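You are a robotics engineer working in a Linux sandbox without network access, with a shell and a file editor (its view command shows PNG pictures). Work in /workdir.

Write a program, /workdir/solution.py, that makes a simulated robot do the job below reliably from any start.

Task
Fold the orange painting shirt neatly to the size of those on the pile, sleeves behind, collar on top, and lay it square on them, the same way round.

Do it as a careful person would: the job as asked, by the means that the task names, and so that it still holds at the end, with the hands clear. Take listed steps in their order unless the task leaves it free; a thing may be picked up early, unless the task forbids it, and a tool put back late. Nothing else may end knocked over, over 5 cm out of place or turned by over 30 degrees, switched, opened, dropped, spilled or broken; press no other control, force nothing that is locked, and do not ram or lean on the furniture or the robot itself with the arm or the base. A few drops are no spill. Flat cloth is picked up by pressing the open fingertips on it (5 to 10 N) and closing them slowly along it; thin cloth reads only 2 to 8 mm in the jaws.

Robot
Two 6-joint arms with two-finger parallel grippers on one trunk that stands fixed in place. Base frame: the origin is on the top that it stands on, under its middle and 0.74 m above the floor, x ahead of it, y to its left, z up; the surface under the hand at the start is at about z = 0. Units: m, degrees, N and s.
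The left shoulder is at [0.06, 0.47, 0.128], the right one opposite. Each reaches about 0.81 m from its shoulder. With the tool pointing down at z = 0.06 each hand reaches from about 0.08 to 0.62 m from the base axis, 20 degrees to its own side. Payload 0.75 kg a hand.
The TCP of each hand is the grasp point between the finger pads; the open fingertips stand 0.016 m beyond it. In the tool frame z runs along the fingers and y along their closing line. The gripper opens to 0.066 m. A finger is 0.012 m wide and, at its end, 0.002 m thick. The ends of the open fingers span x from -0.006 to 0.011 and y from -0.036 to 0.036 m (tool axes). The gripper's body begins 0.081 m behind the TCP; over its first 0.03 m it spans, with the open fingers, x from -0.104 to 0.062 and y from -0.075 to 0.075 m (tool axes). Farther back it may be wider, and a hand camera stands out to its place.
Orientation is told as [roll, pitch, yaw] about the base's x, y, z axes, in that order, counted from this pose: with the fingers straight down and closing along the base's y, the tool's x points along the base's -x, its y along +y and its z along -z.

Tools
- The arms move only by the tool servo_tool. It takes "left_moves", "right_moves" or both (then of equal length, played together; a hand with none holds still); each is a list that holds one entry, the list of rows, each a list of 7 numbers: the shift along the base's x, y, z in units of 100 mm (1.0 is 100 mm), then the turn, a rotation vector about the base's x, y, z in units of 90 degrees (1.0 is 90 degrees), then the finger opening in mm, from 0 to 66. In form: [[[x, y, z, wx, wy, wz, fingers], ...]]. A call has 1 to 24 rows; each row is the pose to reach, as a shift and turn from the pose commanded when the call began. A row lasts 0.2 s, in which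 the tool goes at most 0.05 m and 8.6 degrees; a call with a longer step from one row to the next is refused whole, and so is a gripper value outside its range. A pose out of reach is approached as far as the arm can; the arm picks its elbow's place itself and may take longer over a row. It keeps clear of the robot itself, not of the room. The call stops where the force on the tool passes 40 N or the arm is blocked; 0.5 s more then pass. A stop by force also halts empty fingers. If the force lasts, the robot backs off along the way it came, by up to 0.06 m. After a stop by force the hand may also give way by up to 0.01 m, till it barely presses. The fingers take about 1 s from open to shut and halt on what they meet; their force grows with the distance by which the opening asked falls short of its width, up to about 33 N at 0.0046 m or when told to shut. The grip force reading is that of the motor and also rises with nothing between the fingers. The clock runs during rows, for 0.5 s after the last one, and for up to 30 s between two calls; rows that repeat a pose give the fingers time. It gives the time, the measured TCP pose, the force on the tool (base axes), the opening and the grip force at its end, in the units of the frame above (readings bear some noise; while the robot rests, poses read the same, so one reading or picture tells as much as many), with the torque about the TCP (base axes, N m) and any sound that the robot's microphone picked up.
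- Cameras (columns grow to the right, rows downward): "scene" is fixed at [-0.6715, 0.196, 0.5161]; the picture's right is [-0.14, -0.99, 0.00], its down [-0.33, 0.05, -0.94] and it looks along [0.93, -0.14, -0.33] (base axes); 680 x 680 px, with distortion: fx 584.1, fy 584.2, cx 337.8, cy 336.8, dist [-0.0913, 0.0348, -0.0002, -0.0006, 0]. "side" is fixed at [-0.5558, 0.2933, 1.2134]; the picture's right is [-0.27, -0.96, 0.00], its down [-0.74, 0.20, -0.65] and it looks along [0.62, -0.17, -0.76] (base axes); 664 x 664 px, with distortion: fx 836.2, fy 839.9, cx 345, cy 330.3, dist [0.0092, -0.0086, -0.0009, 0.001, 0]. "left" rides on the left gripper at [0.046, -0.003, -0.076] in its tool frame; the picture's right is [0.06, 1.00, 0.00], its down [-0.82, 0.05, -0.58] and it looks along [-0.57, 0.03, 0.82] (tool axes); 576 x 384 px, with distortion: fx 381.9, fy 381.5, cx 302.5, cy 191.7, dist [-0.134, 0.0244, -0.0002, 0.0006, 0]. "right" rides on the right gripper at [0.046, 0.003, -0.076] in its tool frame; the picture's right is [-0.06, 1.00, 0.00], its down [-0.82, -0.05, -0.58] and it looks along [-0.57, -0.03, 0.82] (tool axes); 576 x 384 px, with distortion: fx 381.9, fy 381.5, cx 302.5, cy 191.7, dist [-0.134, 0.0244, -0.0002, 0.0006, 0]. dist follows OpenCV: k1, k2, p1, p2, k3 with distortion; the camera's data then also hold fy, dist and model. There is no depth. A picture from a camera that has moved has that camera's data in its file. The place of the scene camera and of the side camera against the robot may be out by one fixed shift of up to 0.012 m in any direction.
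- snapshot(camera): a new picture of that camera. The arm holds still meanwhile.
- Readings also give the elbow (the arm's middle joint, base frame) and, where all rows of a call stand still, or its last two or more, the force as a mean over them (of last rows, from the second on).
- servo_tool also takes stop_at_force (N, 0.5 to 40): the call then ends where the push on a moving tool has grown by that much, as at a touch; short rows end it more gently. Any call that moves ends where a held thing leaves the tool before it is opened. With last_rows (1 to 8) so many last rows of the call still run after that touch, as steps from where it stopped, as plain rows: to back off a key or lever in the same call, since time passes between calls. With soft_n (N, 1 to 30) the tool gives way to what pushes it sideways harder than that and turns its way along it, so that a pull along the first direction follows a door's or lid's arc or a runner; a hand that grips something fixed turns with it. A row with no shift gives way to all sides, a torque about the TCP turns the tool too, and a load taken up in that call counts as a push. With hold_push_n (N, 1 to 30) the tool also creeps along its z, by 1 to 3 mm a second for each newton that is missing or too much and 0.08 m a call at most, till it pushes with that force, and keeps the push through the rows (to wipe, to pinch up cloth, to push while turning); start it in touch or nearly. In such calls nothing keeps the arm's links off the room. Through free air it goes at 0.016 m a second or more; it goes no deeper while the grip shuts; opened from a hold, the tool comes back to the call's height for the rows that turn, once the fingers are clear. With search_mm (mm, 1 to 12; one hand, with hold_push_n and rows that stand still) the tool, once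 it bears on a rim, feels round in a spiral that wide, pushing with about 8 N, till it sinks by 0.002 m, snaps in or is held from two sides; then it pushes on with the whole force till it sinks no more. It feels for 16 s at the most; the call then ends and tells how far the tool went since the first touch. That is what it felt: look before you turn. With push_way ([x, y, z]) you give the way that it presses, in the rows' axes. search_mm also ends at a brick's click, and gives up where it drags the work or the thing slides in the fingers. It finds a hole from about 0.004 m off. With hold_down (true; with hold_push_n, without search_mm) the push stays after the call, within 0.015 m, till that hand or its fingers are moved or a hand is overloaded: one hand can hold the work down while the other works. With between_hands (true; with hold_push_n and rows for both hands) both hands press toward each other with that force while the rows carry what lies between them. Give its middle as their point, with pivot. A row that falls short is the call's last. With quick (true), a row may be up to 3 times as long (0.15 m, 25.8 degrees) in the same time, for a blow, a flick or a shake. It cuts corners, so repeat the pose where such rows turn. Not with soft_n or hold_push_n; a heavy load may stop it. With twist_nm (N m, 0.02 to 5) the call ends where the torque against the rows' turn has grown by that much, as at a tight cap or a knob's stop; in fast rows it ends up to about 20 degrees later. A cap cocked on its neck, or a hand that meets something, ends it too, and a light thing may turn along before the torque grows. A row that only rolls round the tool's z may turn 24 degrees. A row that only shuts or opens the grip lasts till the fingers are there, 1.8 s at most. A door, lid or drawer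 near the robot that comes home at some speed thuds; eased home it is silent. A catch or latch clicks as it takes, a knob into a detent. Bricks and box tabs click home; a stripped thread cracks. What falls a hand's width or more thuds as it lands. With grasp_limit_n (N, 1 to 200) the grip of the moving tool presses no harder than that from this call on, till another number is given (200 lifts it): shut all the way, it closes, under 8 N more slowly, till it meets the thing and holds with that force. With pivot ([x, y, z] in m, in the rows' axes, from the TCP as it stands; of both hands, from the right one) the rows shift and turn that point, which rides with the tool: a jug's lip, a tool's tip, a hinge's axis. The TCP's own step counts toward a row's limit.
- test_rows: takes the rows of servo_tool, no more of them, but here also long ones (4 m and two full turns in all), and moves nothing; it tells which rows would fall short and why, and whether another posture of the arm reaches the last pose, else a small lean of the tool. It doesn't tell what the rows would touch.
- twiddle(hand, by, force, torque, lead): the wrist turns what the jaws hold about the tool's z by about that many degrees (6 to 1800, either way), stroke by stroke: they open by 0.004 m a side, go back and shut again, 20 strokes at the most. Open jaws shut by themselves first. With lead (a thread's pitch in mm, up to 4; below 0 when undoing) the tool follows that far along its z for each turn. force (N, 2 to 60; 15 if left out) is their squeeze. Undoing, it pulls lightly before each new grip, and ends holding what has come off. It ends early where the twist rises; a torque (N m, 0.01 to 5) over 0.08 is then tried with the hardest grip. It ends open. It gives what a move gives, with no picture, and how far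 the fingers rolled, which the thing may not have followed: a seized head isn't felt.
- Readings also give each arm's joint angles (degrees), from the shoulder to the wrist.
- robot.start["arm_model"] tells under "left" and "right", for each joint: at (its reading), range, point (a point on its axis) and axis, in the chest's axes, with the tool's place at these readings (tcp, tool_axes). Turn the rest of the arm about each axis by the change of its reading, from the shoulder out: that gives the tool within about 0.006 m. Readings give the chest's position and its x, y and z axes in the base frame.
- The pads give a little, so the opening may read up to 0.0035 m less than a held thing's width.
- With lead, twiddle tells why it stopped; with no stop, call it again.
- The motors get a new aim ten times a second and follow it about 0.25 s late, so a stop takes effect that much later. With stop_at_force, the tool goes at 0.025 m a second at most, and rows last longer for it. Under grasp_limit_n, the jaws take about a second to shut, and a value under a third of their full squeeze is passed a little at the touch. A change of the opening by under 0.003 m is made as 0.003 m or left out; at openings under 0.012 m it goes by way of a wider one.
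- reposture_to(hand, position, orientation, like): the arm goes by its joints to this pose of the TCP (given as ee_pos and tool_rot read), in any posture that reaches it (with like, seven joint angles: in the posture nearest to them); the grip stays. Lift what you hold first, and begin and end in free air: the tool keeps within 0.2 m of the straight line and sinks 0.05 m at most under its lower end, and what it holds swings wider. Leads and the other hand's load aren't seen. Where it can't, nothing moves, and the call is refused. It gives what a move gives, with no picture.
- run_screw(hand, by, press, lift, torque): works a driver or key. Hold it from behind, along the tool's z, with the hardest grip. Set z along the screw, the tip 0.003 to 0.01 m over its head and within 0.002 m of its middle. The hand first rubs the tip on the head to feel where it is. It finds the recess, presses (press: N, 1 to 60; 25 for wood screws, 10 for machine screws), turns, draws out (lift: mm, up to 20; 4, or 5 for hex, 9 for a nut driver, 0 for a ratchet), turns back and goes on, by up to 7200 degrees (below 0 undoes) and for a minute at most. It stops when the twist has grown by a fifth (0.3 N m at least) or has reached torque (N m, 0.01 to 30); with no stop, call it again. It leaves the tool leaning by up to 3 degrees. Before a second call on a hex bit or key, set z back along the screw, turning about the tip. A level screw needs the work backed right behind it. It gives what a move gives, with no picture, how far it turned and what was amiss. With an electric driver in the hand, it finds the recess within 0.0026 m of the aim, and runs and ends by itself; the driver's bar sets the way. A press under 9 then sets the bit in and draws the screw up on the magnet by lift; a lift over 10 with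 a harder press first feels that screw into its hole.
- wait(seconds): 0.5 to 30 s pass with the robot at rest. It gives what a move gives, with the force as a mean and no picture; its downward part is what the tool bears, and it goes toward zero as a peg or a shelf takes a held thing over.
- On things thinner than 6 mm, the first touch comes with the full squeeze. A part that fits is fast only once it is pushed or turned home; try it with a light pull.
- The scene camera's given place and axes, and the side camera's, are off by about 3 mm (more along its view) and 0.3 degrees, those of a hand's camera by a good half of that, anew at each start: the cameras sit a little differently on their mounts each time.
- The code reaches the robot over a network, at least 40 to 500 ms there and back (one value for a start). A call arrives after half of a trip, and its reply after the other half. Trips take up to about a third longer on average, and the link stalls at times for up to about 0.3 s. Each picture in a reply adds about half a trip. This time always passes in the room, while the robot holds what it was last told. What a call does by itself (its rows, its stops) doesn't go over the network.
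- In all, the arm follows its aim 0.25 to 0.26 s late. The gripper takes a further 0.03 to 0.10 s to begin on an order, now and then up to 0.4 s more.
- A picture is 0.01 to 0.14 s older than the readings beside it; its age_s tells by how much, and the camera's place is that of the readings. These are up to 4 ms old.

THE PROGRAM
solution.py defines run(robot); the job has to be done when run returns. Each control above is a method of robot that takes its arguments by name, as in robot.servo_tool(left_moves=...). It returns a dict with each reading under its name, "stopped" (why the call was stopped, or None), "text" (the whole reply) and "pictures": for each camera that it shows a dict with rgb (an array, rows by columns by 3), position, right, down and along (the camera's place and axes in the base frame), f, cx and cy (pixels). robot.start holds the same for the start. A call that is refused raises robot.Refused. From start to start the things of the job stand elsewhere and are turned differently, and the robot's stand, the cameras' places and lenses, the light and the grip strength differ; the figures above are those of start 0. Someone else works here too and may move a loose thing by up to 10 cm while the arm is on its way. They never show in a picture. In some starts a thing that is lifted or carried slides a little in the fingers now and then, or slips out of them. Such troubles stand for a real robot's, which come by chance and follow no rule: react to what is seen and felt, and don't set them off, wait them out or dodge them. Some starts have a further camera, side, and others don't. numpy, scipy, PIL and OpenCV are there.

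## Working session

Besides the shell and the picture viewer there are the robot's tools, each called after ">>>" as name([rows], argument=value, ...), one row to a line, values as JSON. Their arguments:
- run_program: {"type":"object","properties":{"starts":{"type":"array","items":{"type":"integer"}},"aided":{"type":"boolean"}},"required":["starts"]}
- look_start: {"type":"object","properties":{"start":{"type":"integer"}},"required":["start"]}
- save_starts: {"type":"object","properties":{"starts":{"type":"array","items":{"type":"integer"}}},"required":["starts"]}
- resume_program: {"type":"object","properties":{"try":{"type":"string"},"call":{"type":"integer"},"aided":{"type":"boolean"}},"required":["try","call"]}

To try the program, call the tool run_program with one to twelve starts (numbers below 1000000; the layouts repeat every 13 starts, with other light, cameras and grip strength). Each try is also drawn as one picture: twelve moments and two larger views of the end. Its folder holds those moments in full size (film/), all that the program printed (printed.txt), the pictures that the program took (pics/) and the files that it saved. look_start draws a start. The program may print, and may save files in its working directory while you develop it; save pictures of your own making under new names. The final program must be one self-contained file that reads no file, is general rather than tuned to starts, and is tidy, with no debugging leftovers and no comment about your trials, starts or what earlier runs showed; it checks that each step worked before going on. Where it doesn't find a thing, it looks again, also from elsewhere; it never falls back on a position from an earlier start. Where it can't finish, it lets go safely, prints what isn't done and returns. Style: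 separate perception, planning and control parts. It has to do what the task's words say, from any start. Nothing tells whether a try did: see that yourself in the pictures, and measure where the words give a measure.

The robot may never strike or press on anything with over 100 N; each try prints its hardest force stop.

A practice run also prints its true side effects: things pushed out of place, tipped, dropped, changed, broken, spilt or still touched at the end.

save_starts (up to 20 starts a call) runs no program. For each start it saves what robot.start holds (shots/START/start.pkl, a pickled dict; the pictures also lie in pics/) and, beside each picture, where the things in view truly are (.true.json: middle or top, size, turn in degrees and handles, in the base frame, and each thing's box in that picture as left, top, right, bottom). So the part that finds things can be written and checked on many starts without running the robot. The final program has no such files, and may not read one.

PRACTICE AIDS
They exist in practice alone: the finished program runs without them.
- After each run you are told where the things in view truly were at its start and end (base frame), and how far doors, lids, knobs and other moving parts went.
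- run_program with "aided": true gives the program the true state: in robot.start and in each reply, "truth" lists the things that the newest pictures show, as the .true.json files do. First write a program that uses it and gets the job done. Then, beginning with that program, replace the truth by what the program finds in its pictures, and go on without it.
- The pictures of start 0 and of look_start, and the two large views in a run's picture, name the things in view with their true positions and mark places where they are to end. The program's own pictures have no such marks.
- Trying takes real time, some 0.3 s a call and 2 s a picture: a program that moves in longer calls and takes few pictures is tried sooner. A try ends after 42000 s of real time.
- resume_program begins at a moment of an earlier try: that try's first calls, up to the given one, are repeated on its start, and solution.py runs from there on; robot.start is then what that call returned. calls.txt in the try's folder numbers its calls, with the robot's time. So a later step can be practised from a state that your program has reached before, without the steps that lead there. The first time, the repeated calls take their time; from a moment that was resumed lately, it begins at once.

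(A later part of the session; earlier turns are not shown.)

```bash
cd /workdir && cat src/20_reach.py src/00_geometry.py
```

```text
# ======================================================================================
# Planning: postures and paths of the arms
# ======================================================================================

PARKED = np.radians([25, -42, 100, 0, 105, 0])
YAWS = np.radians(np.arange(-180, 180, 10))
LEANS = np.radians(np.arange(-110, 111, 5))
TIP = np.array([0.002, 0.0, FINGERTIP])
EASY_SPAN = 0.58


class Room:
    """What the arms must keep clear of: the mast, their own bases, the table and the walls."""

    def __init__(self, wall_behind=-0.2, wall_ahead=0.56):
        self.wall_ahead, self.wall_behind = wall_ahead, wall_behind

    def gap(self, hand, q):
        balls = arm_balls(hand, q)
        x, y, z = np.moveaxis(balls, -1, 0)
        mast = np.hypot(x + 0.3 * np.clip(z - 0.08, 0, 0.5) - 0.07 * (z > 0.58), y)
        mast = mast - np.interp(z - BALL_RADII, [0.04, 0.1, 0.52, 0.6], [MAST_FOOT, 0.048, 0.04, 0.07])
        base = np.hypot(x - SHOULDER[hand][0], y - SHOULDER[hand][1])
        base = np.where(z < 0.2, base - ARM_FOOT - 0.007, 1)
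        table = np.where(np.arange(len(BALL_RADII)) < 2, 1, z - 0.015)
        walls = np.minimum(self.wall_ahead - x, x - self.wall_behind) - 0.01
        return (np.minimum(np.minimum(mast, base), np.minimum(table, walls)) - BALL_RADII).min(-1)


def camera_postures(view, places, along, room):
    """Postures that put the hand's camera at such places, looking along such ways; with its places and axes."""
    right = unit(np.cross(along, [1.0, 0, 0]))
    spins = turn(2, np.radians(np.arange(0, 360, 20)))
    cameras = (np.stack([right, np.cross(along, right), along], -1)[:, None] @ spins).reshape(-1, 3, 3)
    places = np.repeat(places, len(spins), 0)
    axes = cameras @ view.mount[1].T
    q, possible = joints_for(view.hand, places - axes @ view.mount[0], axes)
    possible &= (np.abs(q[:, 3]) < np.radians(60)) & (q[:, 4] > np.radians(25))
    possible[possible] = room.gap(view.hand, q[possible]) > 0.025
    return q[possible], places[possible], cameras[possible]


def calibration_postures(view, flower, room, seed):
    """Postures on the hand's own side that look at the print from all round, in the order of the wrist's roll."""
    side = SIDE[view.hand]
    places = lattice([0.1, -0.1, 0.22], [0.45, 0.45, 0.57], 0.05).reshape(-1, 3) * [1, side, 1]
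    q, places, _ = camera_postures(view, places, unit(flower - places), room)
    own_side = (side * arm_balls(view.hand, q)[..., 1] - BALL_RADII).min(-1) > 0.03
    easy = (q[:, 0] > np.radians(-40)) & (q[:, 0] < np.radians(100)) & (q[:, 2] < np.radians(145))
    steepness = np.where(own_side & easy, unit(places - flower)[:, 2], 0)
    q = q[steepness > min(0.55, 0.8 * steepness.max())]
    scaled = q * [2, 2, 1.5, 1.5, 1.5, 0.7]
    chosen = [np.random.default_rng(seed).integers(len(q))]
    while len(chosen) < 8:
        chosen.append(np.argmax(norm(scaled[:, None] - scaled[chosen]).min(1)))
    return sorted(q[chosen], key=lambda posture: posture[5])


class Lookouts:
    """The postures from which a hand's camera looks down on the table while the other arm is parked."""

    def __init__(self, view, room):
        self.view, self.clear = copy.copy(view), clear_of_fingers(view)
        spots = lattice([0.04, -0.07], [0.46, 0.42], 0.07).reshape(-1, 2) * [1, SIDE[view.hand]]
        places = np.vstack([at_height(spots, height) for height in (0.44, 0.56)])
        ways = unit(at_height(np.vstack([[0, 0], 0.35 * heading(np.arange(6) * np.pi / 3)]), -1))
        q, places, axes = camera_postures(
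            view, np.repeat(places, len(ways), 0), np.tile(ways, (len(places), 1)), room)
        pair = {view.hand: q, OTHER[view.hand]: PARKED}
        free = gap_between_arms(pair["left"], pair["right"]) > 0.08
        self.q, self.view.position, self.view.axes = q[free], places[free, None], axes[free]

    def best(self, points, now, used):
        """The posture that sees most of the points most steeply and is unlike those used, with its worth."""
        columns, rows = np.moveaxis(self.view.project(points).astype(int), -1, 0)
        seen = self.clear[rows.clip(0, self.clear.shape[0] - 1), columns.clip(0, self.clear.shape[1] - 1)] > 0
        steepness = unit(self.view.position - points)[..., 2]
        worth = (seen * np.where(steepness > 0.81, steepness, 0.3 * steepness)).mean(1)
        worth -= 0.01 * np.abs(self.q - now).max(1)
        for posture in used:
            worth -= np.abs(self.q - posture).max(1) < 0.3
        return worth.max(), self.q[np.argmax(worth)]


def joint_ramp(start, end):
    """Rows, by hand, that go straight in the joints at the pace of free moves."""
    count = 1
    for hand in HANDS:
        tcp, axes = tool_pose(hand, np.linspace(start[hand], end[hand], 13))
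        count = max(count, 12 * norm(np.diff(tcp, axis=0)).max() / 0.085,
                    12 * norm(turn_between(axes[:-1], axes[1:])).max() / np.radians(21))
    return {hand: np.linspace(start[hand], end[hand], int(np.ceil(count)) + 1)[1:] for hand in HANDS}


def free_route(start, goal, room, fixed=()):
    """Rows from one pair of postures to another that keep clear of everything; fixed hands stay put."""
    def margins(postures):
        gaps = [gap_between_arms(postures["left"], postures["right"]) - 0.03]
        for hand, q in postures.items():
            gaps += [room.gap(hand, q) - 0.015, arm_balls(hand, q)[..., 2] - BALL_RADII - 0.09]
        return np.array([np.min(gap) for gap in gaps])

    def drawn_back(hand, share, amount):
        q = start[hand] + share * (goal[hand] - start[hand])
        swing = 0.5 * (np.minimum(q[0], PARKED[0]) - q[0])
        return q if hand in fixed else q + amount * np.r_[swing, (PARKED - q)[1:5], 0]

    start, goal = ({hand: postures[hand] for hand in HANDS} for postures in (start, goal))
    allowed = np.minimum(np.minimum(margins(start), margins(goal)) - 0.004, 0)
    detours = [[]]
    for shares in ((0.5,), (0.15, 0.85), (0, 1)):
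        for amounts in sorted(itertools.product((0, 0.3, 0.6, 1), repeat=2), key=sum)[1:]:
            detours.append([{hand: drawn_back(hand, share, amount) for hand, amount in zip(HANDS, amounts)}
                            for share in shares])
    best, least = None, 0.012
    for detour in detours:
        stations = [start] + detour + [goal]
        ramps = [joint_ramp(a, b) for a, b in zip(stations, stations[1:])]
        rows = {hand: np.concatenate([ramp[hand] for ramp in ramps]) for hand in HANDS}
        lack = (allowed - margins(rows)).max()
        if lack <= 0:
            return rows
        if lack < least:
            best, least = rows, lack
    if best is None:
        raise Trouble("no free way for the arms")
    return best


class Stroke:
    """A path of one hand's fingertips, from rows of x, y, z, the tool's yaw and how firmly that is to be kept.

    The slants (plane vectors, radians) tell which way the tool tilts from straight down. After the row of a pinch
    it also swings outward as far as the reach asks.
    """

    def __init__(self, hand, rows, pinch=-np.inf, slants=(0, 0)):
        self.points, self.yaw, self.firmness = rows[:, :3], rows[:, 3], rows[:, 4]
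        reach, tool = self.points - SHOULDER[hand], TOOL_LENGTH + FINGERTIP
        outward = unit(reach[:, :2])
        kink = np.arccos(np.clip((norm(reach) ** 2 + tool ** 2 - EASY_SPAN ** 2) / (2 * tool * norm(reach)), -1, 0.9))
        swing = np.clip(np.arccos(-unit(reach)[:, 2]) - kink - (outward * slants).sum(-1), 0, 1.3)
        swing *= np.clip((np.arange(len(rows)) - pinch) / 4, 0, 1)
        self.tilts = Rotation.from_rotvec(at_height(-across(slants + swing[:, None] * outward), 0)).as_matrix()

    def axes(self, index, twist, lean):
        return self.tilts[index] @ tool_axes(self.yaw[index] + twist, lean)


def tcp_at(tips, axes):
    """Where the TCP is when the lower edge of the fingertips is at these points."""
    return tips - axes @ TIP + 0.007 * np.abs(axes[..., 2:, 0]) * UP


def posture_costs(hand, stroke, room, other):
    """For each point of a stroke and each way to hold the tool: how awkward that is (inf if impossible).

    other is the other arm's track of joint angles, or its stroke if that is yet to be planned, or None.
    """
    axes = stroke.axes(np.arange(len(stroke.points))[:, None, None], YAWS[:, None], LEANS)
    q, possible = joints_for(hand, tcp_at(stroke.points[:, None, None], axes), axes)
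    cost = (8 * stroke.firmness[:, None] * wrap(YAWS, np.pi) ** 2)[..., None] + 0.5 * LEANS ** 2
    possible &= cost < 12
    gap = room.gap(hand, q[possible])
    index = np.nonzero(possible)[0]
    crowding = 0
    if isinstance(other, Stroke):
        way = (other.points - stroke.points)[index, None]
        beyond = ((arm_balls(hand, q[possible]) - stroke.points[index, None] - way / 2) * unit(way)).sum(-1)
        crowding = 40 * np.clip((beyond + BALL_RADII).max(-1) + 0.01, 0, 1)
    elif other is not None:
        pair = {hand: q[possible], OTHER[hand]: other[index]}
        gap = np.minimum(gap, gap_between_arms(pair["left"], pair["right"]) - 0.015)
    slack = np.minimum(q[possible] - JOINT_MIN, JOINT_MAX - q[possible]).min(-1)
    extra = np.full(cost.shape, np.inf)
    tight = crowding + 60 * np.clip(0.02 - gap, 0, 1) + 6 * np.clip(0.12 - slack, 0, 1) + 0.02 * q[possible, 5] ** 2
    extra[possible] = np.where(gap > 0, tight, np.inf)
    return cost + extra, q


def plan_stroke(hand, stroke, room, other=None, start_q=None):
    """Joint angles along a stroke, with the tool turned and leaned as little as the reach allows, and the cost."""
    costs, q = posture_costs(hand, stroke, room, other)
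    total = costs[0]
    if start_q is not None:
        apart = np.where(np.isfinite(total), np.abs(q[0] - start_q).max(-1), np.inf)
        total = np.where(apart <= apart.min(), total, np.inf)
    moves = list(itertools.product(range(-1, 2), range(-3, 4)))
    origins = []
    for cost, before, after in zip(costs[1:], q[..., 3::2], q[1:, ..., 3::2]):
        padded = np.pad(np.dstack([total, before]), ((0, 0), (3, 3), (0, 0)), constant_values=np.inf)
        options = np.array([np.roll(padded, move, (0, 1))[:, 3:-3] for move in moves])
        rolls = np.abs(options[..., 1:] - after).max(-1)
        options = np.where(rolls < 0.8, options[..., 0] + (np.square(moves) @ [0.12, 0.08])[:, None, None], np.inf)
        origins.append(options.argmin(0))
        total = options.min(0) + cost
    if not np.isfinite(total.min()):
        raise Trouble(f"the {hand} hand cannot follow the path")
    states = [np.array(np.unravel_index(total.argmin(), total.shape))]
    for origin in origins[::-1]:
        states.append(states[-1] - moves[origin[states[-1][0] % len(YAWS), states[-1][1]]])
    states = np.array(states[::-1])
    coarse = q[np.arange(len(states)), states[:, 0] % len(YAWS), states[:, 1]]
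    eased = ndimage.gaussian_filter1d(states.astype(float), 1.0, axis=0, mode="nearest")
    offsets = [YAWS[0], LEANS[0]] + eased * [YAWS[1] - YAWS[0], LEANS[1] - LEANS[0]]
    axes = stroke.axes(np.arange(len(states)), *offsets.T)
    fine, possible = joints_for(hand, tcp_at(stroke.points, axes), axes)
    possible &= np.abs(fine - coarse).max(-1) < 0.5
    return np.where(possible[:, None], fine, coarse), total.min() / len(states)


def plan_strokes(strokes, room, now=None):
    """Joint angles for strokes of equal length that are played together, and the cost.

    now holds the postures of hands that go on from where they are, or that stay there.
    """
    now = now or {}
    count = len(next(iter(strokes.values())).points)
    tracks = {hand: np.tile(q, (count, 1)) for hand, q in now.items() if hand not in strokes}
    farthest_first = sorted(strokes, key=lambda hand: -norm(strokes[hand].points - SHOULDER[hand]).max())
    total = 0
    for hand in farthest_first:
        other = tracks.get(OTHER[hand], strokes.get(OTHER[hand]))
        tracks[hand], cost = plan_stroke(hand, strokes[hand], room, other, now.get(hand))
        total += cost
    return {hand: tracks[hand] for hand in strokes}, total


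def waypoint(points, yaw, firmness):
    """The rows of all hands' strokes at one moment."""
    return np.column_stack([points, *np.broadcast_arrays(yaw, firmness, points[:, 0])[:2]])


def trace(waypoints):
    """Rows (moment by hand by column) that lead through the waypoints, all hands in step."""
    rows = [np.array(waypoints[:1])]
    for a, b in zip(waypoints, waypoints[1:]):
        count = max(norm((b - a)[:, :3]).max() / 0.041, np.abs(b - a)[:, 3].max() / np.radians(14), 1)
        rows.append(np.linspace(a, b, int(np.ceil(count)) + 1)[1:])
    return np.concatenate(rows)


"""Spread out a crumpled T-shirt, fold it like those on the pile and lay it on them."""
import copy
import itertools

import cv2
import numpy as np
from scipy import ndimage
from scipy.optimize import least_squares
from scipy.spatial import cKDTree
from scipy.spatial.transform import Rotation

# ======================================================================================
# Geometry: the arms and the cameras (metres and radians, base frame)
# ======================================================================================

HANDS = ("left", "right")
OTHER = {"left": "right", "right": "left"}
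SIDE = {"left": 1.0, "right": -1.0}
SHOULDER = {hand: np.array([0.06, 0.47 * SIDE[hand], 0.1279]) for hand in HANDS}
UPPER_ARM, FOREARM, TOOL_LENGTH = 0.30594, 0.3, 0.1998
ELBOW_CRANK = np.radians(11.31)
# The wrist is kept bent one way, so that no path crosses its singular, straight posture.
JOINT_MIN = np.radians([-60, -98, 22, -160, 12, -167])
JOINT_MAX = np.radians([150, 67, 168, 160, 121, 167])
TOOL_DOWN = np.diag([-1.0, 1.0, -1.0])
FINGERTIP = 0.016
MAST_FOOT, ARM_FOOT = 0.052, 0.108
# Balls (x, y, z, radius in the tool frame) that cover the gripper.
GRIPPER_BALLS = np.array([
    [0, 0, -0.01, 0.015], [0, 0, -0.05, 0.03], [0, 0.055, -0.097, 0.028], [0, -0.055, -0.097, 0.028],
    [-0.078, 0, -0.11, 0.038], [0.044, 0, -0.088, 0.022], [0, 0, -0.14, 0.042], [0, 0, -0.2, 0.042]])
BALL_RADII = np.r_[GRIPPER_BALLS[:, 3], 0.035, 0.035, 0.035, 0.05]
UP = np.array([0.0, 0.0, 1.0])


class Trouble(Exception):
    """A step could not be done."""


def norm(v):
    return np.linalg.norm(v, axis=-1)


def unit(v):
    return v / np.maximum(norm(v), 1e-9)[..., None]


def heading(angle):
    return np.stack([np.cos(angle), np.sin(angle)], -1)


def bearing(v):
    return np.arctan2(v[..., 1], v[..., 0])


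def across(v):
    """The plane vector turned a quarter to the left."""
    return np.stack([-v[..., 1], v[..., 0]], -1)


def wrap(angle, period=2 * np.pi):
    return (angle + period / 2) % period - period / 2


def at_height(xy, z):
    x, y, z = np.broadcast_arrays(np.asarray(xy)[..., 0], np.asarray(xy)[..., 1], z)
    return np.stack([x, y, z], -1).astype(float)


class Frame:
    """A place and a heading on the table, or an array of such."""

    def __init__(self, origin, angle):
        self.origin, self.angle = np.asarray(origin, float), np.asarray(angle, float)
        self.ahead = heading(self.angle)

    def to_table(self, local):
        local = np.asarray(local, float)
        return self.origin + local[..., :1] * self.ahead + local[..., 1:] * across(self.ahead)

    def to_local(self, xy):
        x, y = np.moveaxis(xy - self.origin, -1, 0)
        cos, sin = np.moveaxis(self.ahead, -1, 0)
        return np.stack([x * cos + y * sin, y * cos - x * sin], -1)

    def beyond(self, xy):
        """How far points lie ahead of the line that runs across the heading."""
        return self.to_local(xy)[..., 0]

    def mirror(self, xy):
        return xy - 2 * self.beyond(xy)[..., None] * self.ahead


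def turn(axis, angle):
    """Rotation matrices about a coordinate axis (0, 1 or 2)."""
    angle = np.asarray(angle, float)
    i, j = (axis + 1) % 3, (axis + 2) % 3
    matrix = np.zeros(angle.shape + (3, 3))
    matrix[..., axis, axis] = 1
    matrix[..., i, i] = matrix[..., j, j] = np.cos(angle)
    matrix[..., j, i] = np.sin(angle)
    matrix[..., i, j] = -np.sin(angle)
    return matrix


def turn_between(start, end):
    return Rotation.from_matrix(end @ np.swapaxes(start, -1, -2)).as_rotvec()


def arm_chain(hand, q):
    """Elbow, TCP and tool axes at the joint angles q."""
    sense = -SIDE[hand]
    swing = turn(2, sense * q[..., 0])
    elbow = SHOULDER[hand] + UPPER_ARM * (swing @ turn(1, q[..., 1] + ELBOW_CRANK))[..., 2]
    forearm = swing @ turn(1, q[..., 1] + q[..., 2])
    axes = forearm @ turn(2, sense * q[..., 3]) @ turn(1, q[..., 4]) @ turn(2, sense * q[..., 5])
    return elbow, elbow + FOREARM * forearm[..., 2] + TOOL_LENGTH * axes[..., 2], axes


def tool_pose(hand, q):
    return arm_chain(hand, q)[1:]


def joints_for(hand, tcp, axes):
    """Joint angles for tool poses, and whether the arm can take them."""
    sense = -SIDE[hand]
    wrist = tcp - TOOL_LENGTH * axes[..., 2] - SHOULDER[hand]
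    span = np.maximum(norm(wrist), 1e-3)
    bend = np.arccos(np.clip((span ** 2 - UPPER_ARM ** 2 - FOREARM ** 2) / (2 * UPPER_ARM * FOREARM), -1, 1))
    rise = np.arccos(np.clip((span ** 2 + UPPER_ARM ** 2 - FOREARM ** 2) / (2 * UPPER_ARM * span), -1, 1))
    upper = np.arctan2(norm(wrist[..., :2]), wrist[..., 2]) - rise
    swing = bearing(wrist)
    rest = np.swapaxes(turn(2, swing) @ turn(1, upper + bend), -1, -2) @ axes
    q = np.stack([sense * swing, upper - ELBOW_CRANK, bend + ELBOW_CRANK,
                  sense * np.arctan2(rest[..., 1, 2], rest[..., 0, 2]),
                  np.arccos(np.clip(rest[..., 2, 2], -1, 1)),
                  sense * np.arctan2(rest[..., 2, 1], -rest[..., 2, 0])], -1)
    return q, np.all((q > JOINT_MIN) & (q < JOINT_MAX), -1)


def tool_axes(yaw, lean):
    """Fingers that close level, across the heading yaw, and point down, tilted toward it by lean."""
    return turn(2, yaw) @ turn(1, np.pi - np.asarray(lean))


def arm_balls(hand, q):
    """Centres of the balls that cover the gripper and the forearm."""
    elbow, tcp, axes = arm_chain(hand, q)
    gripper = tcp[..., None, :] + GRIPPER_BALLS[:, :3] @ np.swapaxes(axes, -1, -2)
    wrist = gripper[..., -1:, :]
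    forearm = wrist + (elbow[..., None, :] - wrist) * np.array([0.22, 0.45, 0.7, 1.0])[:, None]
    return np.concatenate([gripper, forearm], -2)


def gap_between_arms(left_q, right_q):
    left, right = arm_balls("left", left_q), arm_balls("right", right_q)
    gaps = norm(left[..., :, None, :] - right[..., None, :, :]) - BALL_RADII[:, None] - BALL_RADII
    return gaps.min((-1, -2))


class View:
    """A picture with the place and the lens of its camera."""

    def __init__(self, picture):
        self.rgb = np.ascontiguousarray(picture["rgb"], np.uint8)
        self.position = np.asarray(picture["position"], float)
        self.axes = np.column_stack([picture["right"], picture["down"], picture["along"]])
        self.focal = np.array([picture["f"], picture.get("fy", picture["f"])])
        self.centre = np.array([picture["cx"], picture["cy"]])
        self.distortion = np.asarray(picture.get("dist", np.zeros(5)), float)
        self.hand = self.joints = self.mount = None

    def ride_on(self, hand, joints):
        """Tie the camera to a hand whose joints read so."""
        tcp, axes = tool_pose(hand, joints)
        self.hand, self.joints = hand, joints
        self.mount = axes.T @ (self.position - tcp), axes.T @ self.axes

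    def correct(self, errors):
        """Move the camera to where it is with these errors of six joints and of its mount's turn."""
        tcp, axes = tool_pose(self.hand, self.joints + errors[:6])
        self.position = tcp + axes @ self.mount[0]
        self.axes = axes @ cv2.Rodrigues(errors[6:9].copy())[0] @ self.mount[1]

    def project(self, points):
        local = (points - self.position) @ self.axes
        depth = np.maximum(local[..., 2], 1e-3)
        x, y = local[..., 0] / depth, local[..., 1] / depth
        k1, k2, p1, p2, k3 = self.distortion
        r2 = x * x + y * y
        gain = 1 + r2 * (k1 + r2 * (k2 + r2 * k3))
        bent = np.stack([x * gain + 2 * p1 * x * y + p2 * (r2 + 2 * x * x),
                         y * gain + 2 * p2 * x * y + p1 * (r2 + 2 * y * y)], -1)
        return np.where((r2 < 1.6)[..., None], bent * self.focal + self.centre, -1e4)

    def sample(self, points, image=None):
        """The picture (or an image of its size) at a grid of points; black where they are out of view."""
        pixels = self.project(points).astype(np.float32)
        return cv2.remap(self.rgb if image is None else image, pixels, None, cv2.INTER_LINEAR)
```

```bash
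cd /workdir && cat src/10_seeing.py src/12_bench.py src/14_shirt.py
```

```text
# ======================================================================================
# Perception: colours, the map of the table and the calibration of the arms
# ======================================================================================

CELL = 0.002
MAP_ORIGIN = np.array([-0.26, -0.66])
MAP_SHAPE = (490, 660)
MAP_XY = MAP_ORIGIN + CELL * np.stack(np.indices(MAP_SHAPE), -1)


def to_cells(xy):
    return (np.asarray(xy)[..., :2] - MAP_ORIGIN) / CELL


def read_map(layer, xy):
    cells = to_cells(xy)
    return ndimage.map_coordinates(layer, cells.reshape(-1, 2).T, order=1, mode="nearest").reshape(cells.shape[:-1])


def polygon_mask(polygon):
    mask = np.zeros(MAP_SHAPE, np.uint8)
    cv2.fillPoly(mask, [np.rint(to_cells(polygon)[:, ::-1] * 8).astype(np.int32)], 1, shift=3)
    return mask > 0


def depth_inside(mask):
    """How far each cell lies inside the mask; below zero outside it."""
    inside = cv2.distanceTransform(mask.astype(np.uint8), cv2.DIST_L2, 5)
    outside = cv2.distanceTransform((~mask).astype(np.uint8), cv2.DIST_L2, 5)
    return CELL * np.where(mask, inside - 0.5, 0.5 - outside)


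def disc(radius):
    return cv2.getStructuringElement(cv2.MORPH_ELLIPSE, (2 * radius + 1, 2 * radius + 1))


def morph(mask, operation, radius):
    return cv2.morphologyEx(mask.astype(np.uint8), operation, disc(radius)) > 0


def blobs(mask, least):
    """The connected parts of a mask that have at least so many cells, the largest first."""
    _, labels, stats, _ = cv2.connectedComponentsWithStats(mask.astype(np.uint8))
    sizes = stats[1:, cv2.CC_STAT_AREA]
    return [labels == i + 1 for i in np.argsort(-sizes) if sizes[i] >= least]


def outline(mask):
    contours, _ = cv2.findContours(mask.astype(np.uint8), cv2.RETR_EXTERNAL, cv2.CHAIN_APPROX_NONE)
    return MAP_ORIGIN + CELL * max(contours, key=len)[:, 0, ::-1]


def hull(points):
    """The convex hull, counter-clockwise."""
    return cv2.convexHull(np.float32(points))[:, 0].astype(float)


def box(low, high):
    return np.array([[low[0], low[1]], [high[0], low[1]], [high[0], high[1]], [low[0], high[1]]])


def lattice(low, high, step):
    return np.stack(np.meshgrid(*[np.arange(a, b + step / 2, step) for a, b in zip(low, high)], indexing="ij"), -1)


def around(polygon, step):
    """Points all round a polygon, at most step apart."""
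    return np.concatenate([np.linspace(a, b, int(np.ceil(norm(b - a) / step)), endpoint=False)
                           for a, b in zip(polygon, np.roll(polygon, -1, 0))])


def is_orange(rgb):
    hue, saturation, value = cv2.split(cv2.cvtColor(rgb, cv2.COLOR_RGB2HSV))
    return ((hue < 14) | (hue > 176)) & (saturation > 88) & (value > 42)


def is_blue(rgb):
    red, green, blue = cv2.split(rgb.astype(np.float32))
    return (blue > 1.36 * green + 6) & (blue > 1.15 * red) & (blue > 70)


def clear_of_fingers(view):
    """Where the picture is not covered by the open fingers of its own hand (255), with a rim of zeros."""
    mask = np.zeros(view.rgb.shape[:2], np.uint8)
    mask[3:-3, 3:-3] = 255
    if view.hand:
        for finger in ([(0, 124), (184, 85), (190, 130), (92, 384), (0, 384)],
                       [(576, 145), (428, 100), (417, 144), (494, 384), (576, 384)]):
            corners = np.array(finger)
            if view.hand == "right":
                corners[:, 0] = 606 - corners[:, 0]
                corners[corners[:, 0] == 30] += (-30, 9)
            cv2.fillPoly(mask, [corners.astype(np.int32)], 0)
    return mask


def find_flower(view, height, near=None):
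    """The middle of the largest whole flower print on the plane at that height, or None."""
    rgb = view.sample(at_height(MAP_XY, height))
    for petals in blobs(is_blue(rgb), 300):
        heart = ndimage.binary_fill_holes(petals) & ~petals
        warmth = np.clip(rgb[..., 0].astype(float) - rgb[..., 2], 0, None)[heart]
        if petals.sum() > 3500 or (warmth > 40).sum() < 12:
            continue
        middle = np.average(MAP_XY[heart], axis=0, weights=warmth)
        if norm(middle - MAP_XY[petals].mean(0)) < 0.012 and (near is None or norm(middle - near) < 0.16):
            return middle
    return None


def print_marks(views, flower):
    """Three marks on the pile's print, and their pixels in each hand view that shows it."""
    half, step = 85, 0.001
    offsets = step * (np.stack(np.indices((2 * half + 1, 2 * half + 1))[::-1], -1) - half)
    patches = []
    for view in views:
        middle = find_flower(view, flower[2], flower[:2])
        if middle is not None:
            points = at_height(middle + offsets, flower[2])
            shade = cv2.GaussianBlur(np.log(view.sample(points)[..., 1].astype(np.float32) + 5), (0, 0), 1.5)
            clear = (view.sample(points, clear_of_fingers(view)) == 255).astype(np.uint8)
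            patches.append((unit(view.position - flower)[2] + clear[30:-30, 30:-30].mean(), view, middle, shade, clear))
    marks = np.array([[0, 0], [45, 0], [0, 45]])
    sightings = []
    if patches:
        template = max(patches, key=lambda patch: patch[0])[3][half - 44:half + 45, half - 44:half + 45].copy()
    for _, view, middle, shade, clear in patches:
        warp = np.float32([[1, 0, half - 44], [0, 1, half - 44]])
        try:
            match, warp = cv2.findTransformECC(template, shade, warp, cv2.MOTION_AFFINE, (3, 60, 1e-5), clear, 3)
        except cv2.error:
            continue
        if match > 0.9:
            found = (marks + 44) @ warp[:, :2].T + warp[:, 2] - half
            sightings.append((view, view.project(at_height(middle + step * found, flower[2]))))
    return at_height(step * marks, 0), sightings


def fit_joint_errors(views, flower):
    """The errors of the joint readings that make all views of the pile's print agree.

    Gives the errors by hand, the print's place, and the views that agree with it.
    """
    spread = np.radians([1.0, 0.8, 0.6, 2.5, 2.0, 3.0, 0.15, 0.15, 0.15])
    values = np.zeros(27)

    def errors_of(values):
        return {"left": values[:9] * spread, "right": values[9:18] * spread}

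    def misses(values):
        errors, shifts = errors_of(values), values[18:].reshape(3, 3)
        points = flower + 0.05 * shifts[0] + marks + 0.004 * shifts * [[0], [1], [1]]
        for view, _ in sightings:
            view.correct(errors[view.hand])
        return np.array([view.project(points) - pixels for view, pixels in sightings])

    def residuals(values):
        miss = misses(values)
        return np.r_[miss[:, 0].ravel() / 0.6, (miss[:, 1:] - miss[:, :1]).ravel() / 0.5, values]

    for _ in range(2):
        marks, sightings = print_marks(views, flower)
        if len(sightings) < 4:
            return errors_of(values), flower, []
        values[18:] = 0
        values = least_squares(residuals, values, max_nfev=6).x
        values = least_squares(residuals, values, loss="cauchy", f_scale=3, max_nfev=25).x
        agreeing = [view for (view, _), miss in zip(sightings, misses(values)) if norm(miss[0]) < 2.5]
        flower = flower + 0.05 * values[18:21]
        for view in views:
            view.correct(errors_of(values)[view.hand])
    return errors_of(values), flower, agreeing


# ======================================================================================
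# Perception: the pile and the table
# ======================================================================================

USUAL_PILE_HEIGHT = 0.036
FLOWER_TO_COLLAR = 0.173
ROUND_CORNER = 0.008
TABLE_HALF_WIDTH = 0.55


def find_chest(view, height, near=None):
    """The frame of a folded shirt's top (from its flower toward its collar), or None."""
    flower = find_flower(view, height, near)
    if flower is None:
        return None
    angles = np.radians(np.arange(0, 360, 2.5))
    rings = at_height(flower + np.arange(0.028, 0.042, 0.001)[:, None, None] * heading(angles), height)
    if view.sample(rings, clear_of_fingers(view)).min() < 255:
        return None
    petal = np.angle(-(view.sample(rings)[..., 1] * np.exp(8j * angles)).sum()) / 8
    frames = [Frame(flower, wrap(petal + i * np.pi / 4)) for i in range(8)]
    shoulders = lattice([0.075, -0.065], [0.14, 0.065], 0.005)
    shares = [is_orange(view.sample(at_height(frame.to_table(shoulders), height))).mean() for frame in frames]
    return frames[np.argmax(shares)] if max(shares) > 0.85 else None


def measure_top(view, chest, height):
    """How far a folded shirt reaches behind its flower and how wide it is; None unless it is seen whole."""
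    local = lattice([-0.12, -0.15], [0.22, 0.15], CELL)
    points = at_height(chest.to_table(local), height)
    cloth = blobs(is_orange(view.sample(points)), 1)[0]
    clear = view.sample(points, clear_of_fingers(view)) == 255
    if not ndimage.binary_erosion(clear, iterations=2)[cloth].all():
        return None
    width = CELL * np.median(cloth[np.abs(local[:, 0, 0] - 0.1) < 0.03].sum(1))
    return ROUND_CORNER - np.percentile(local[cloth][:, 0], 0.3), width


class Pile:
    """The folded shirts. Their frame lies at the top one's flower and heads toward its collar."""

    def __init__(self, frame, height, tail, width):
        self.frame, self.height, self.tail, self.width = frame, height, tail, width
        self.length = tail + FLOWER_TO_COLLAR

    def corners(self, margin=0.0):
        half = self.width / 2 + margin
        return self.frame.to_table(box([-self.tail - margin, -half], [FLOWER_TO_COLLAR + margin, half]))

    def distance(self, xy):
        middle = [(FLOWER_TO_COLLAR - self.tail) / 2, 0]
        excess = np.abs(self.frame.to_local(xy) - middle) - [self.length / 2, self.width / 2]
        return norm(np.maximum(excess, 0)) + np.minimum(excess.max(-1), 0)

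    def shadow(self, view, height):
        """The cells of the plane at that height which the pile covers or hides from the camera."""
        corners, camera = self.corners(0.014), view.position
        cast = camera[:2] + (corners - camera[:2]) * (camera[2] - height) / (camera[2] - self.height)
        return polygon_mask(hull(np.vstack([corners, cast])))


def find_pile(views, height, near=None):
    """The pile, placed by the view that looks most steeply down on it, or None."""
    found = []
    for view in views:
        chest = find_chest(view, height, near)
        size = chest and measure_top(view, chest, height)
        if size and 0.02 < size[0] < 0.1 and 0.14 < size[1] < 0.25:
            found.append((unit(view.position - at_height(chest.origin, height))[2], chest, size))
    if not found:
        return None
    _, chest, _ = max(found, key=lambda entry: entry[0])
    return Pile(chest, height, *np.percentile([size for _, _, size in found], 25, axis=0))


def find_table_ends(views):
    """The x of the table's back and front ends, each with whether a wall may stand there."""
    steps, counts, falls = (np.zeros(MAP_SHAPE[0]) for _ in range(3))
    points, rows = at_height(MAP_XY, 0), MAP_XY[:, 0, 0]
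    for view in views:
        rgb = view.sample(points)
        usable = (view.sample(points, clear_of_fingers(view)) == 255) & ~is_orange(rgb)
        usable &= (unit(view.position - points)[..., 2] > 0.5) & (np.abs(MAP_XY[..., 1]) < 0.4)
        usable = morph(usable, cv2.MORPH_ERODE, 10)
        shade = cv2.blur(np.log(rgb.mean(-1) + 8), (9, 1))
        steps += (usable & (np.ptp([np.roll(shade, i, 0) for i in range(-3, 4)], axis=0) > 0.1)).sum(1)
        falls += (usable & (np.abs(np.roll(shade, 8, 0) - np.roll(shade, -8, 0)) > 0.5)).sum(1)
        counts += usable.sum(1)
    steps, falls = steps / (counts + 10), falls / (counts + 10)
    ends = []
    for outward in (np.nonzero(rows < -0.02)[0][::-1], np.nonzero(rows > 0.3)[0]):
        edge = outward[steps[outward] > 0.6]
        if len(edge):
            edge = edge[np.abs(edge - edge[0]) <= 8]
            ends.append((rows[edge].mean(), falls[edge].mean() < 0.5))
        else:
            ends.append((rows[[outward[0], *outward[counts[outward] > 30]][-1]], True))
    return ends


class Bench:
    """The table with the pile. The folder is the hand on the free half, the stacker the one beside the pile."""

    def __init__(self, pile, ends):
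        self.pile = pile
        (self.back, wall_behind), (self.front, wall_ahead) = ends
        self.walls = self.back - (0 if wall_behind else 0.2), self.front + (0 if wall_ahead else 0.25)
        self.folder = "left" if pile.corners().mean(0)[1] < 0 else "right"
        self.stacker = OTHER[self.folder]
        self.side = SIDE[self.folder]

    def on_table(self, xy):
        """How far points lie inside the table's rim."""
        x, y = np.moveaxis(xy, -1, 0)
        return np.minimum(np.minimum(x - self.back, self.front - x), TABLE_HALF_WIDTH - np.abs(y))

    def clearance(self, xy):
        """How far points are from what stands on the table or beside it."""
        return np.min([norm(xy) - MAST_FOOT, self.pile.distance(xy) - 0.012,
                       xy[..., 0] - self.walls[0], self.walls[1] - xy[..., 0],
                       *[norm(xy - SHOULDER[hand][:2]) - ARM_FOOT for hand in HANDS]], 0)


# ======================================================================================
# Perception: the shirt
# ======================================================================================

# The flat pattern: along from the middle of the hem toward the collar, and across.
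HEM_CORNER, ARMPIT, CUFF_LOW, CUFF_TOP, SHOULDER_SEAM, COLLAR_TIP, NAPE = np.array(
    [[0, 0.155], [0.256, 0.157], [0.244, 0.197], [0.33, 0.251], [0.395, 0.136], [0.44, 0.052], [0.427, 0]])
HALF_PATTERN = np.array([HEM_CORNER, ARMPIT, CUFF_LOW, CUFF_TOP, SHOULDER_SEAM, [0.428, 0.064], COLLAR_TIP,
                         [0.429, 0.035]])
PATTERN = np.vstack([HALF_PATTERN, NAPE, HALF_PATTERN[::-1] * [1, -1]])
PATTERN_RIM = around(PATTERN, 0.02)
PATTERN_DEPTH = depth_inside(polygon_mask(PATTERN)) - CELL / 2
# The rounded edge of a fold lies this far inside the line about which the cloth is mirrored.
FOLD_LOSS = 0.006


class Sight:
    """The shirt's silhouette on a level plane, each cell from the camera that sees it best."""

    def __init__(self, bench, height):
        self.bench, self.height = bench, height
        self.views = []
        self.rgb = np.zeros(MAP_SHAPE + (3,), np.uint8)
        self.quality = np.zeros(MAP_SHAPE)
        self.ground = (bench.on_table(MAP_XY) > 0.004) & (bench.clearance(MAP_XY) > 0.004)
        self.cloth = self.depth = self.outline = self.petals = self.unknown = self.leeway = self.rim = None

    def add(self, view):
        points = at_height(MAP_XY, self.height)
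        rgb = view.sample(points)
        robot = morph(~(is_orange(rgb) | is_blue(rgb)) & (rgb.max(-1) < 88), cv2.MORPH_OPEN, 3)
        clear = (view.sample(points, clear_of_fingers(view)) == 255) & ~morph(robot, cv2.MORPH_DILATE, 3)
        quality = (clear & ~self.bench.pile.shadow(view, self.height)) * unit(view.position - points)[..., 2]
        better = (quality > np.maximum(self.quality, 0.5)) & self.ground
        self.rgb[better], self.quality[better] = rgb[better], quality[better]
        self.views.append(view)
        self.trace_cloth()

    def trace_cloth(self):
        blue = is_blue(self.rgb)
        parts = blobs(morph(morph(is_orange(self.rgb) | blue, cv2.MORPH_CLOSE, 2), cv2.MORPH_OPEN, 1), 150)
        parts = [part for part in parts if blue[part].mean() < 0.5]
        if parts:
            self.cloth = ndimage.binary_fill_holes(parts[0])
            self.depth, self.outline = depth_inside(self.cloth), outline(self.cloth)
            self.petals = morph(blue, cv2.MORPH_OPEN, 2) & polygon_mask(hull(self.outline))
            self.unknown = ((self.quality == 0) | (depth_inside(self.petals) > -0.042)) & ~self.cloth
            may_hide = self.depth > np.where(self.bench.on_table(MAP_XY) > 0.004, -0.025, -0.1)
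            self.leeway = depth_inside(self.cloth | (self.unknown & may_hide))
            rim = self.outline[::3]
            known = read_map(depth_inside(self.unknown), rim) < -0.006
            self.rim = rim[known] if known.sum() > 10 else rim

    def gaps(self):
        """The cells that have still to be looked at."""
        wanted = (self.quality < 0.8) & self.ground & (self.bench.clearance(MAP_XY) > 0.02)
        if self.cloth is not None:
            wanted &= (self.depth > -0.012) & ((self.depth < 0.02) | (self.quality == 0))
        return morph(wanted, cv2.MORPH_OPEN, 2)

    def shows_print(self):
        return self.petals.sum() > 120

    def corners(self):
        """The points of the outline that stick out: their indices, and how sharp they are (0.5 if square)."""
        window = disc(14).astype(np.float32)
        filled = cv2.filter2D(self.cloth.astype(np.float32), -1, window / window.sum())
        sharpness = ndimage.gaussian_filter1d(1 - 2 * read_map(filled, self.outline), 1.5, mode="wrap")
        peaks = (sharpness == ndimage.maximum_filter1d(sharpness, 21, mode="wrap")) & (sharpness > 0.08)
        peaks[np.argmax(sharpness)] = True
        return np.nonzero(peaks)[0], sharpness[peaks]

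    def ranked_corners(self, merit):
        """The corners, those first that are sharp and of high merit (a function of their places, in metres)."""
        indices, sharpness = self.corners()
        corners = self.outline[indices]
        return corners[np.argsort(-merit(corners) - 0.06 * sharpness)]

    def stitches(self):
        """For each point of the outline, how clearly (0 to 1) the dark line of a hem runs along it."""
        rim = ndimage.gaussian_filter1d(self.outline, 2, axis=0, mode="wrap")
        inward = across(unit(ndimage.gaussian_filter1d(self.outline, 3, axis=0, order=1, mode="wrap")))
        points = rim[:, None] + np.linspace(0.006, 0.022, 17)[:, None] * inward[:, None]
        shade = ndimage.gaussian_filter1d(read_map(np.log(self.rgb[..., 0] + 5.0), points), 3, axis=0, mode="wrap")
        groove = np.minimum(shade[:, :-8], shade[:, 8:]) - shade[:, 4:-4]
        return np.clip((groove.max(1) - 0.02) / 0.05, 0, 1)

    def grip_at(self, corner):
        """Where to pinch a corner: a frame just inside it that heads out of the cloth."""
        middle = MAP_XY[self.cloth & (norm(MAP_XY - corner) < 0.03)].mean(0)
        return Frame(middle, bearing(corner - middle))

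    def corner_near(self, expected, outward):
        """The point of the silhouette that stands for a corner expected there."""
        return self.outline[np.argmax((self.outline - expected) @ outward - 0.5 * norm(self.outline - expected))]


class Lie:
    """How the shirt lies: the pattern's frame, its stretch and shear, and the lines (frames that head out of
    the cloth) about which parts of it are folded over."""

    def __init__(self, frame, folds=(), strain=(0, 0, 0)):
        self.frame, self.folds, self.strain = frame, list(folds), np.asarray(strain, float)
        self.warp = np.array([[1 + strain[0], 0], [strain[2], 1 + strain[1]]])

    def place(self, pattern_points):
        """Where points of the pattern would lie without the folds."""
        return self.frame.to_table(np.asarray(pattern_points) @ self.warp)

    def in_pattern(self, xy):
        return self.frame.to_local(xy) @ np.linalg.inv(self.warp)

    def flat_depth(self, xy):
        return read_map(PATTERN_DEPTH, self.in_pattern(xy))

    def depth(self, xy):
        """How far points lie inside the silhouette that the shirt has if it lies so."""
        depth = np.max([self.flat_depth(xy)] + [self.flat_depth(fold.mirror(xy)) for fold in self.folds], 0)
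        for fold in self.folds:
            depth = np.minimum(depth, -fold.beyond(xy) - FOLD_LOSS)
        return depth

    def lack(self, sight, pattern_points=PATTERN_RIM):
        """How far points of the pattern fall outside the cloth that is seen."""
        xy = self.place(pattern_points)
        for fold in self.folds:
            beyond = fold.beyond(xy)
            xy = xy - (beyond + np.maximum(np.abs(beyond), FOLD_LOSS))[..., None] * fold.ahead
        return np.maximum(-read_map(sight.leeway, xy), 0)

    def misfit(self, sight, stride=1):
        """The mean distance between the two silhouettes."""
        return sum(np.minimum(np.abs(misses), 0.03).mean(-1)
                   for misses in (self.depth(sight.rim[::2 * stride]), self.lack(sight, PATTERN_RIM[::stride])))

    def refined(self, sight):
        """The lie near this one that fits the silhouette best."""
        def varied(change):
            folds = [Frame(fold.to_table([shift, 0]), fold.angle + 4 * swing)
                     for fold, (shift, swing) in zip(self.folds, change[6:].reshape(-1, 2))]
            return Lie(Frame(self.frame.origin + change[:2], self.frame.angle + 4 * change[2]), folds, 4 * change[3:6])

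        def residuals(change):
            lie = varied(change)
            misses = np.r_[lie.depth(sight.rim), lie.lack(sight)]
            return np.r_[misses / np.hypot(1, misses / 0.005) ** 0.7, [0.8, 0.8, 0.3] * lie.strain, 0.2 * change]

        start = np.r_[0, 0, 0, self.strain / 4, np.zeros(2 * len(self.folds))]
        return varied(least_squares(residuals, start, x_scale=0.01, max_nfev=30).x)


class Flank:
    """A guess at one side of the shirt: two corners of the outline as its hem corner and the top of its cuff.

    sign tells on which side of the pattern it lies; the doubt is small if the cloth between and beside the corners
    is shaped and stitched as a side seam and a sleeve are.
    """

    def __init__(self, sight, stitches, hem, cuff, sign, hem_sharpness):
        def stray(anchor, pattern_anchor, *stations):
            line = np.concatenate([np.linspace(a, b, 8) for a, b in zip(stations, stations[1:])])
            points = Frame(anchor, angle + swings[:, None]).to_table((line - pattern_anchor) * [1, sign])
            return np.minimum(np.abs(read_map(sight.depth, points)), 0.03).mean(1)

        def stitched(index, first, last):
            return stitches.take(index + sign * np.arange(first, last), mode="wrap").mean()

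        self.hem, self.cuff, self.sign = sight.outline[hem], sight.outline[cuff], sign
        chord, swings = (CUFF_TOP - HEM_CORNER) * [1, sign], np.radians(np.arange(-30, 31, 3))
        angle = bearing(self.cuff - self.hem) - bearing(chord)
        seam = stray(self.hem, HEM_CORNER, HEM_CORNER, ARMPIT - [0.04, 0]) + 0.01 * np.abs(swings)
        sleeve = (stray(self.cuff, CUFF_TOP, CUFF_TOP, CUFF_LOW, ARMPIT, ARMPIT - [0.04, 0])
                  + stray(self.cuff, CUFF_TOP, CUFF_TOP, SHOULDER_SEAM) + 0.02 * np.abs(swings))
        self.body = Frame(self.hem, angle + swings[np.argmin(seam)])
        self.sleeve = Frame(self.cuff, angle + swings[np.argmin(sleeve)])
        self.doubt = (seam.min() + sleeve.min() + 0.15 * abs(norm(self.cuff - self.hem) - 0.335)
                      + 0.01 * (1 - stitched(cuff, 3, 33)) + 0.006 * stitched(cuff, -50, -5)
                      + 0.009 * stitched(hem, -90, -5) + 0.02 * max(0.4 - hem_sharpness, 0))


def find_flanks(sight):
    """All guesses at a side of the shirt, the likeliest first."""
    stitches, corners = sight.stitches(), list(zip(*sight.corners()))
    return sorted((Flank(sight, stitches, hem, cuff, sign, sharpness)
                   for (hem, sharpness), (cuff, _), sign in itertools.product(corners, corners, (1, -1))
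                   if 0.24 < norm(sight.outline[hem] - sight.outline[cuff]) < 0.39), key=lambda flank: flank.doubt)


def fit_flat(sight):
    """The flat lie that explains the silhouette best."""
    angles = np.radians(np.arange(0, 360, 5))
    origins = Frame(MAP_XY[sight.cloth].mean(0), angles).to_table([-0.22, 0])
    misfits = Lie(Frame(origins[:, None], angles[:, None])).misfit(sight)
    return min((Lie(Frame(origins[i], angles[i])).refined(sight) for i in np.argsort(misfits)[:4]),
               key=lambda lie: lie.misfit(sight))


def is_flat(sight, lie):
    """Whether the unfolded parts of the shirt lie as the pattern does, but for their outermost corners."""
    core = PATTERN_RIM[np.abs(PATTERN_RIM[:, 1]) < 0.11]
    return (lie.misfit(sight) < 0.008 and lie.lack(sight, core).max() < 0.018 and lie.lack(sight).max() < 0.045
            and abs(lie.strain[2]) < 0.1)


class Oblong:
    """A silhouette with two straight sides, in a frame that lies at its rear end and heads along its middle."""

    def __init__(self, sight, angle):
        self.sight, self.frame = sight, Frame(MAP_XY[sight.cloth].mean(0), angle)
        for _ in range(3):
            local = self.frame.to_local(sight.outline)
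            rim = local[(local[:, 0] > local[:, 0].min() + 0.03) & (local[:, 0] < local[:, 0].max() - 0.05)]
            sides = np.array([np.polyfit(*rim[sign * rim[:, 1] > 0.03].T, 1) for sign in (1, -1)])
            slope, offset = sides.mean(0)
            self.frame = Frame(self.frame.to_table([0, offset]), self.frame.angle + np.arctan(slope))
        rear = np.median(self.ends(np.linspace(-0.06, 0.06, 13))[0])
        self.frame = Frame(self.frame.to_table([rear, 0]), self.frame.angle)
        self.width = sides[0, 1] - sides[1, 1] + CELL
        self.length = np.mean([self.ends(sign * np.linspace(0.02, 0.08, 31))[1].max() for sign in (1, -1)])

    def ends(self, lanes):
        """Where the cloth begins and where it ends along lanes at these distances from the middle."""
        stations = np.arange(-0.3, 0.5, 0.001)
        local = np.stack(np.meshgrid(stations, lanes), -1)
        inside = read_map(self.sight.depth, self.frame.to_table(local)) > 0
        return stations[inside.argmax(1)], stations[::-1][inside[:, ::-1].argmax(1)]
```

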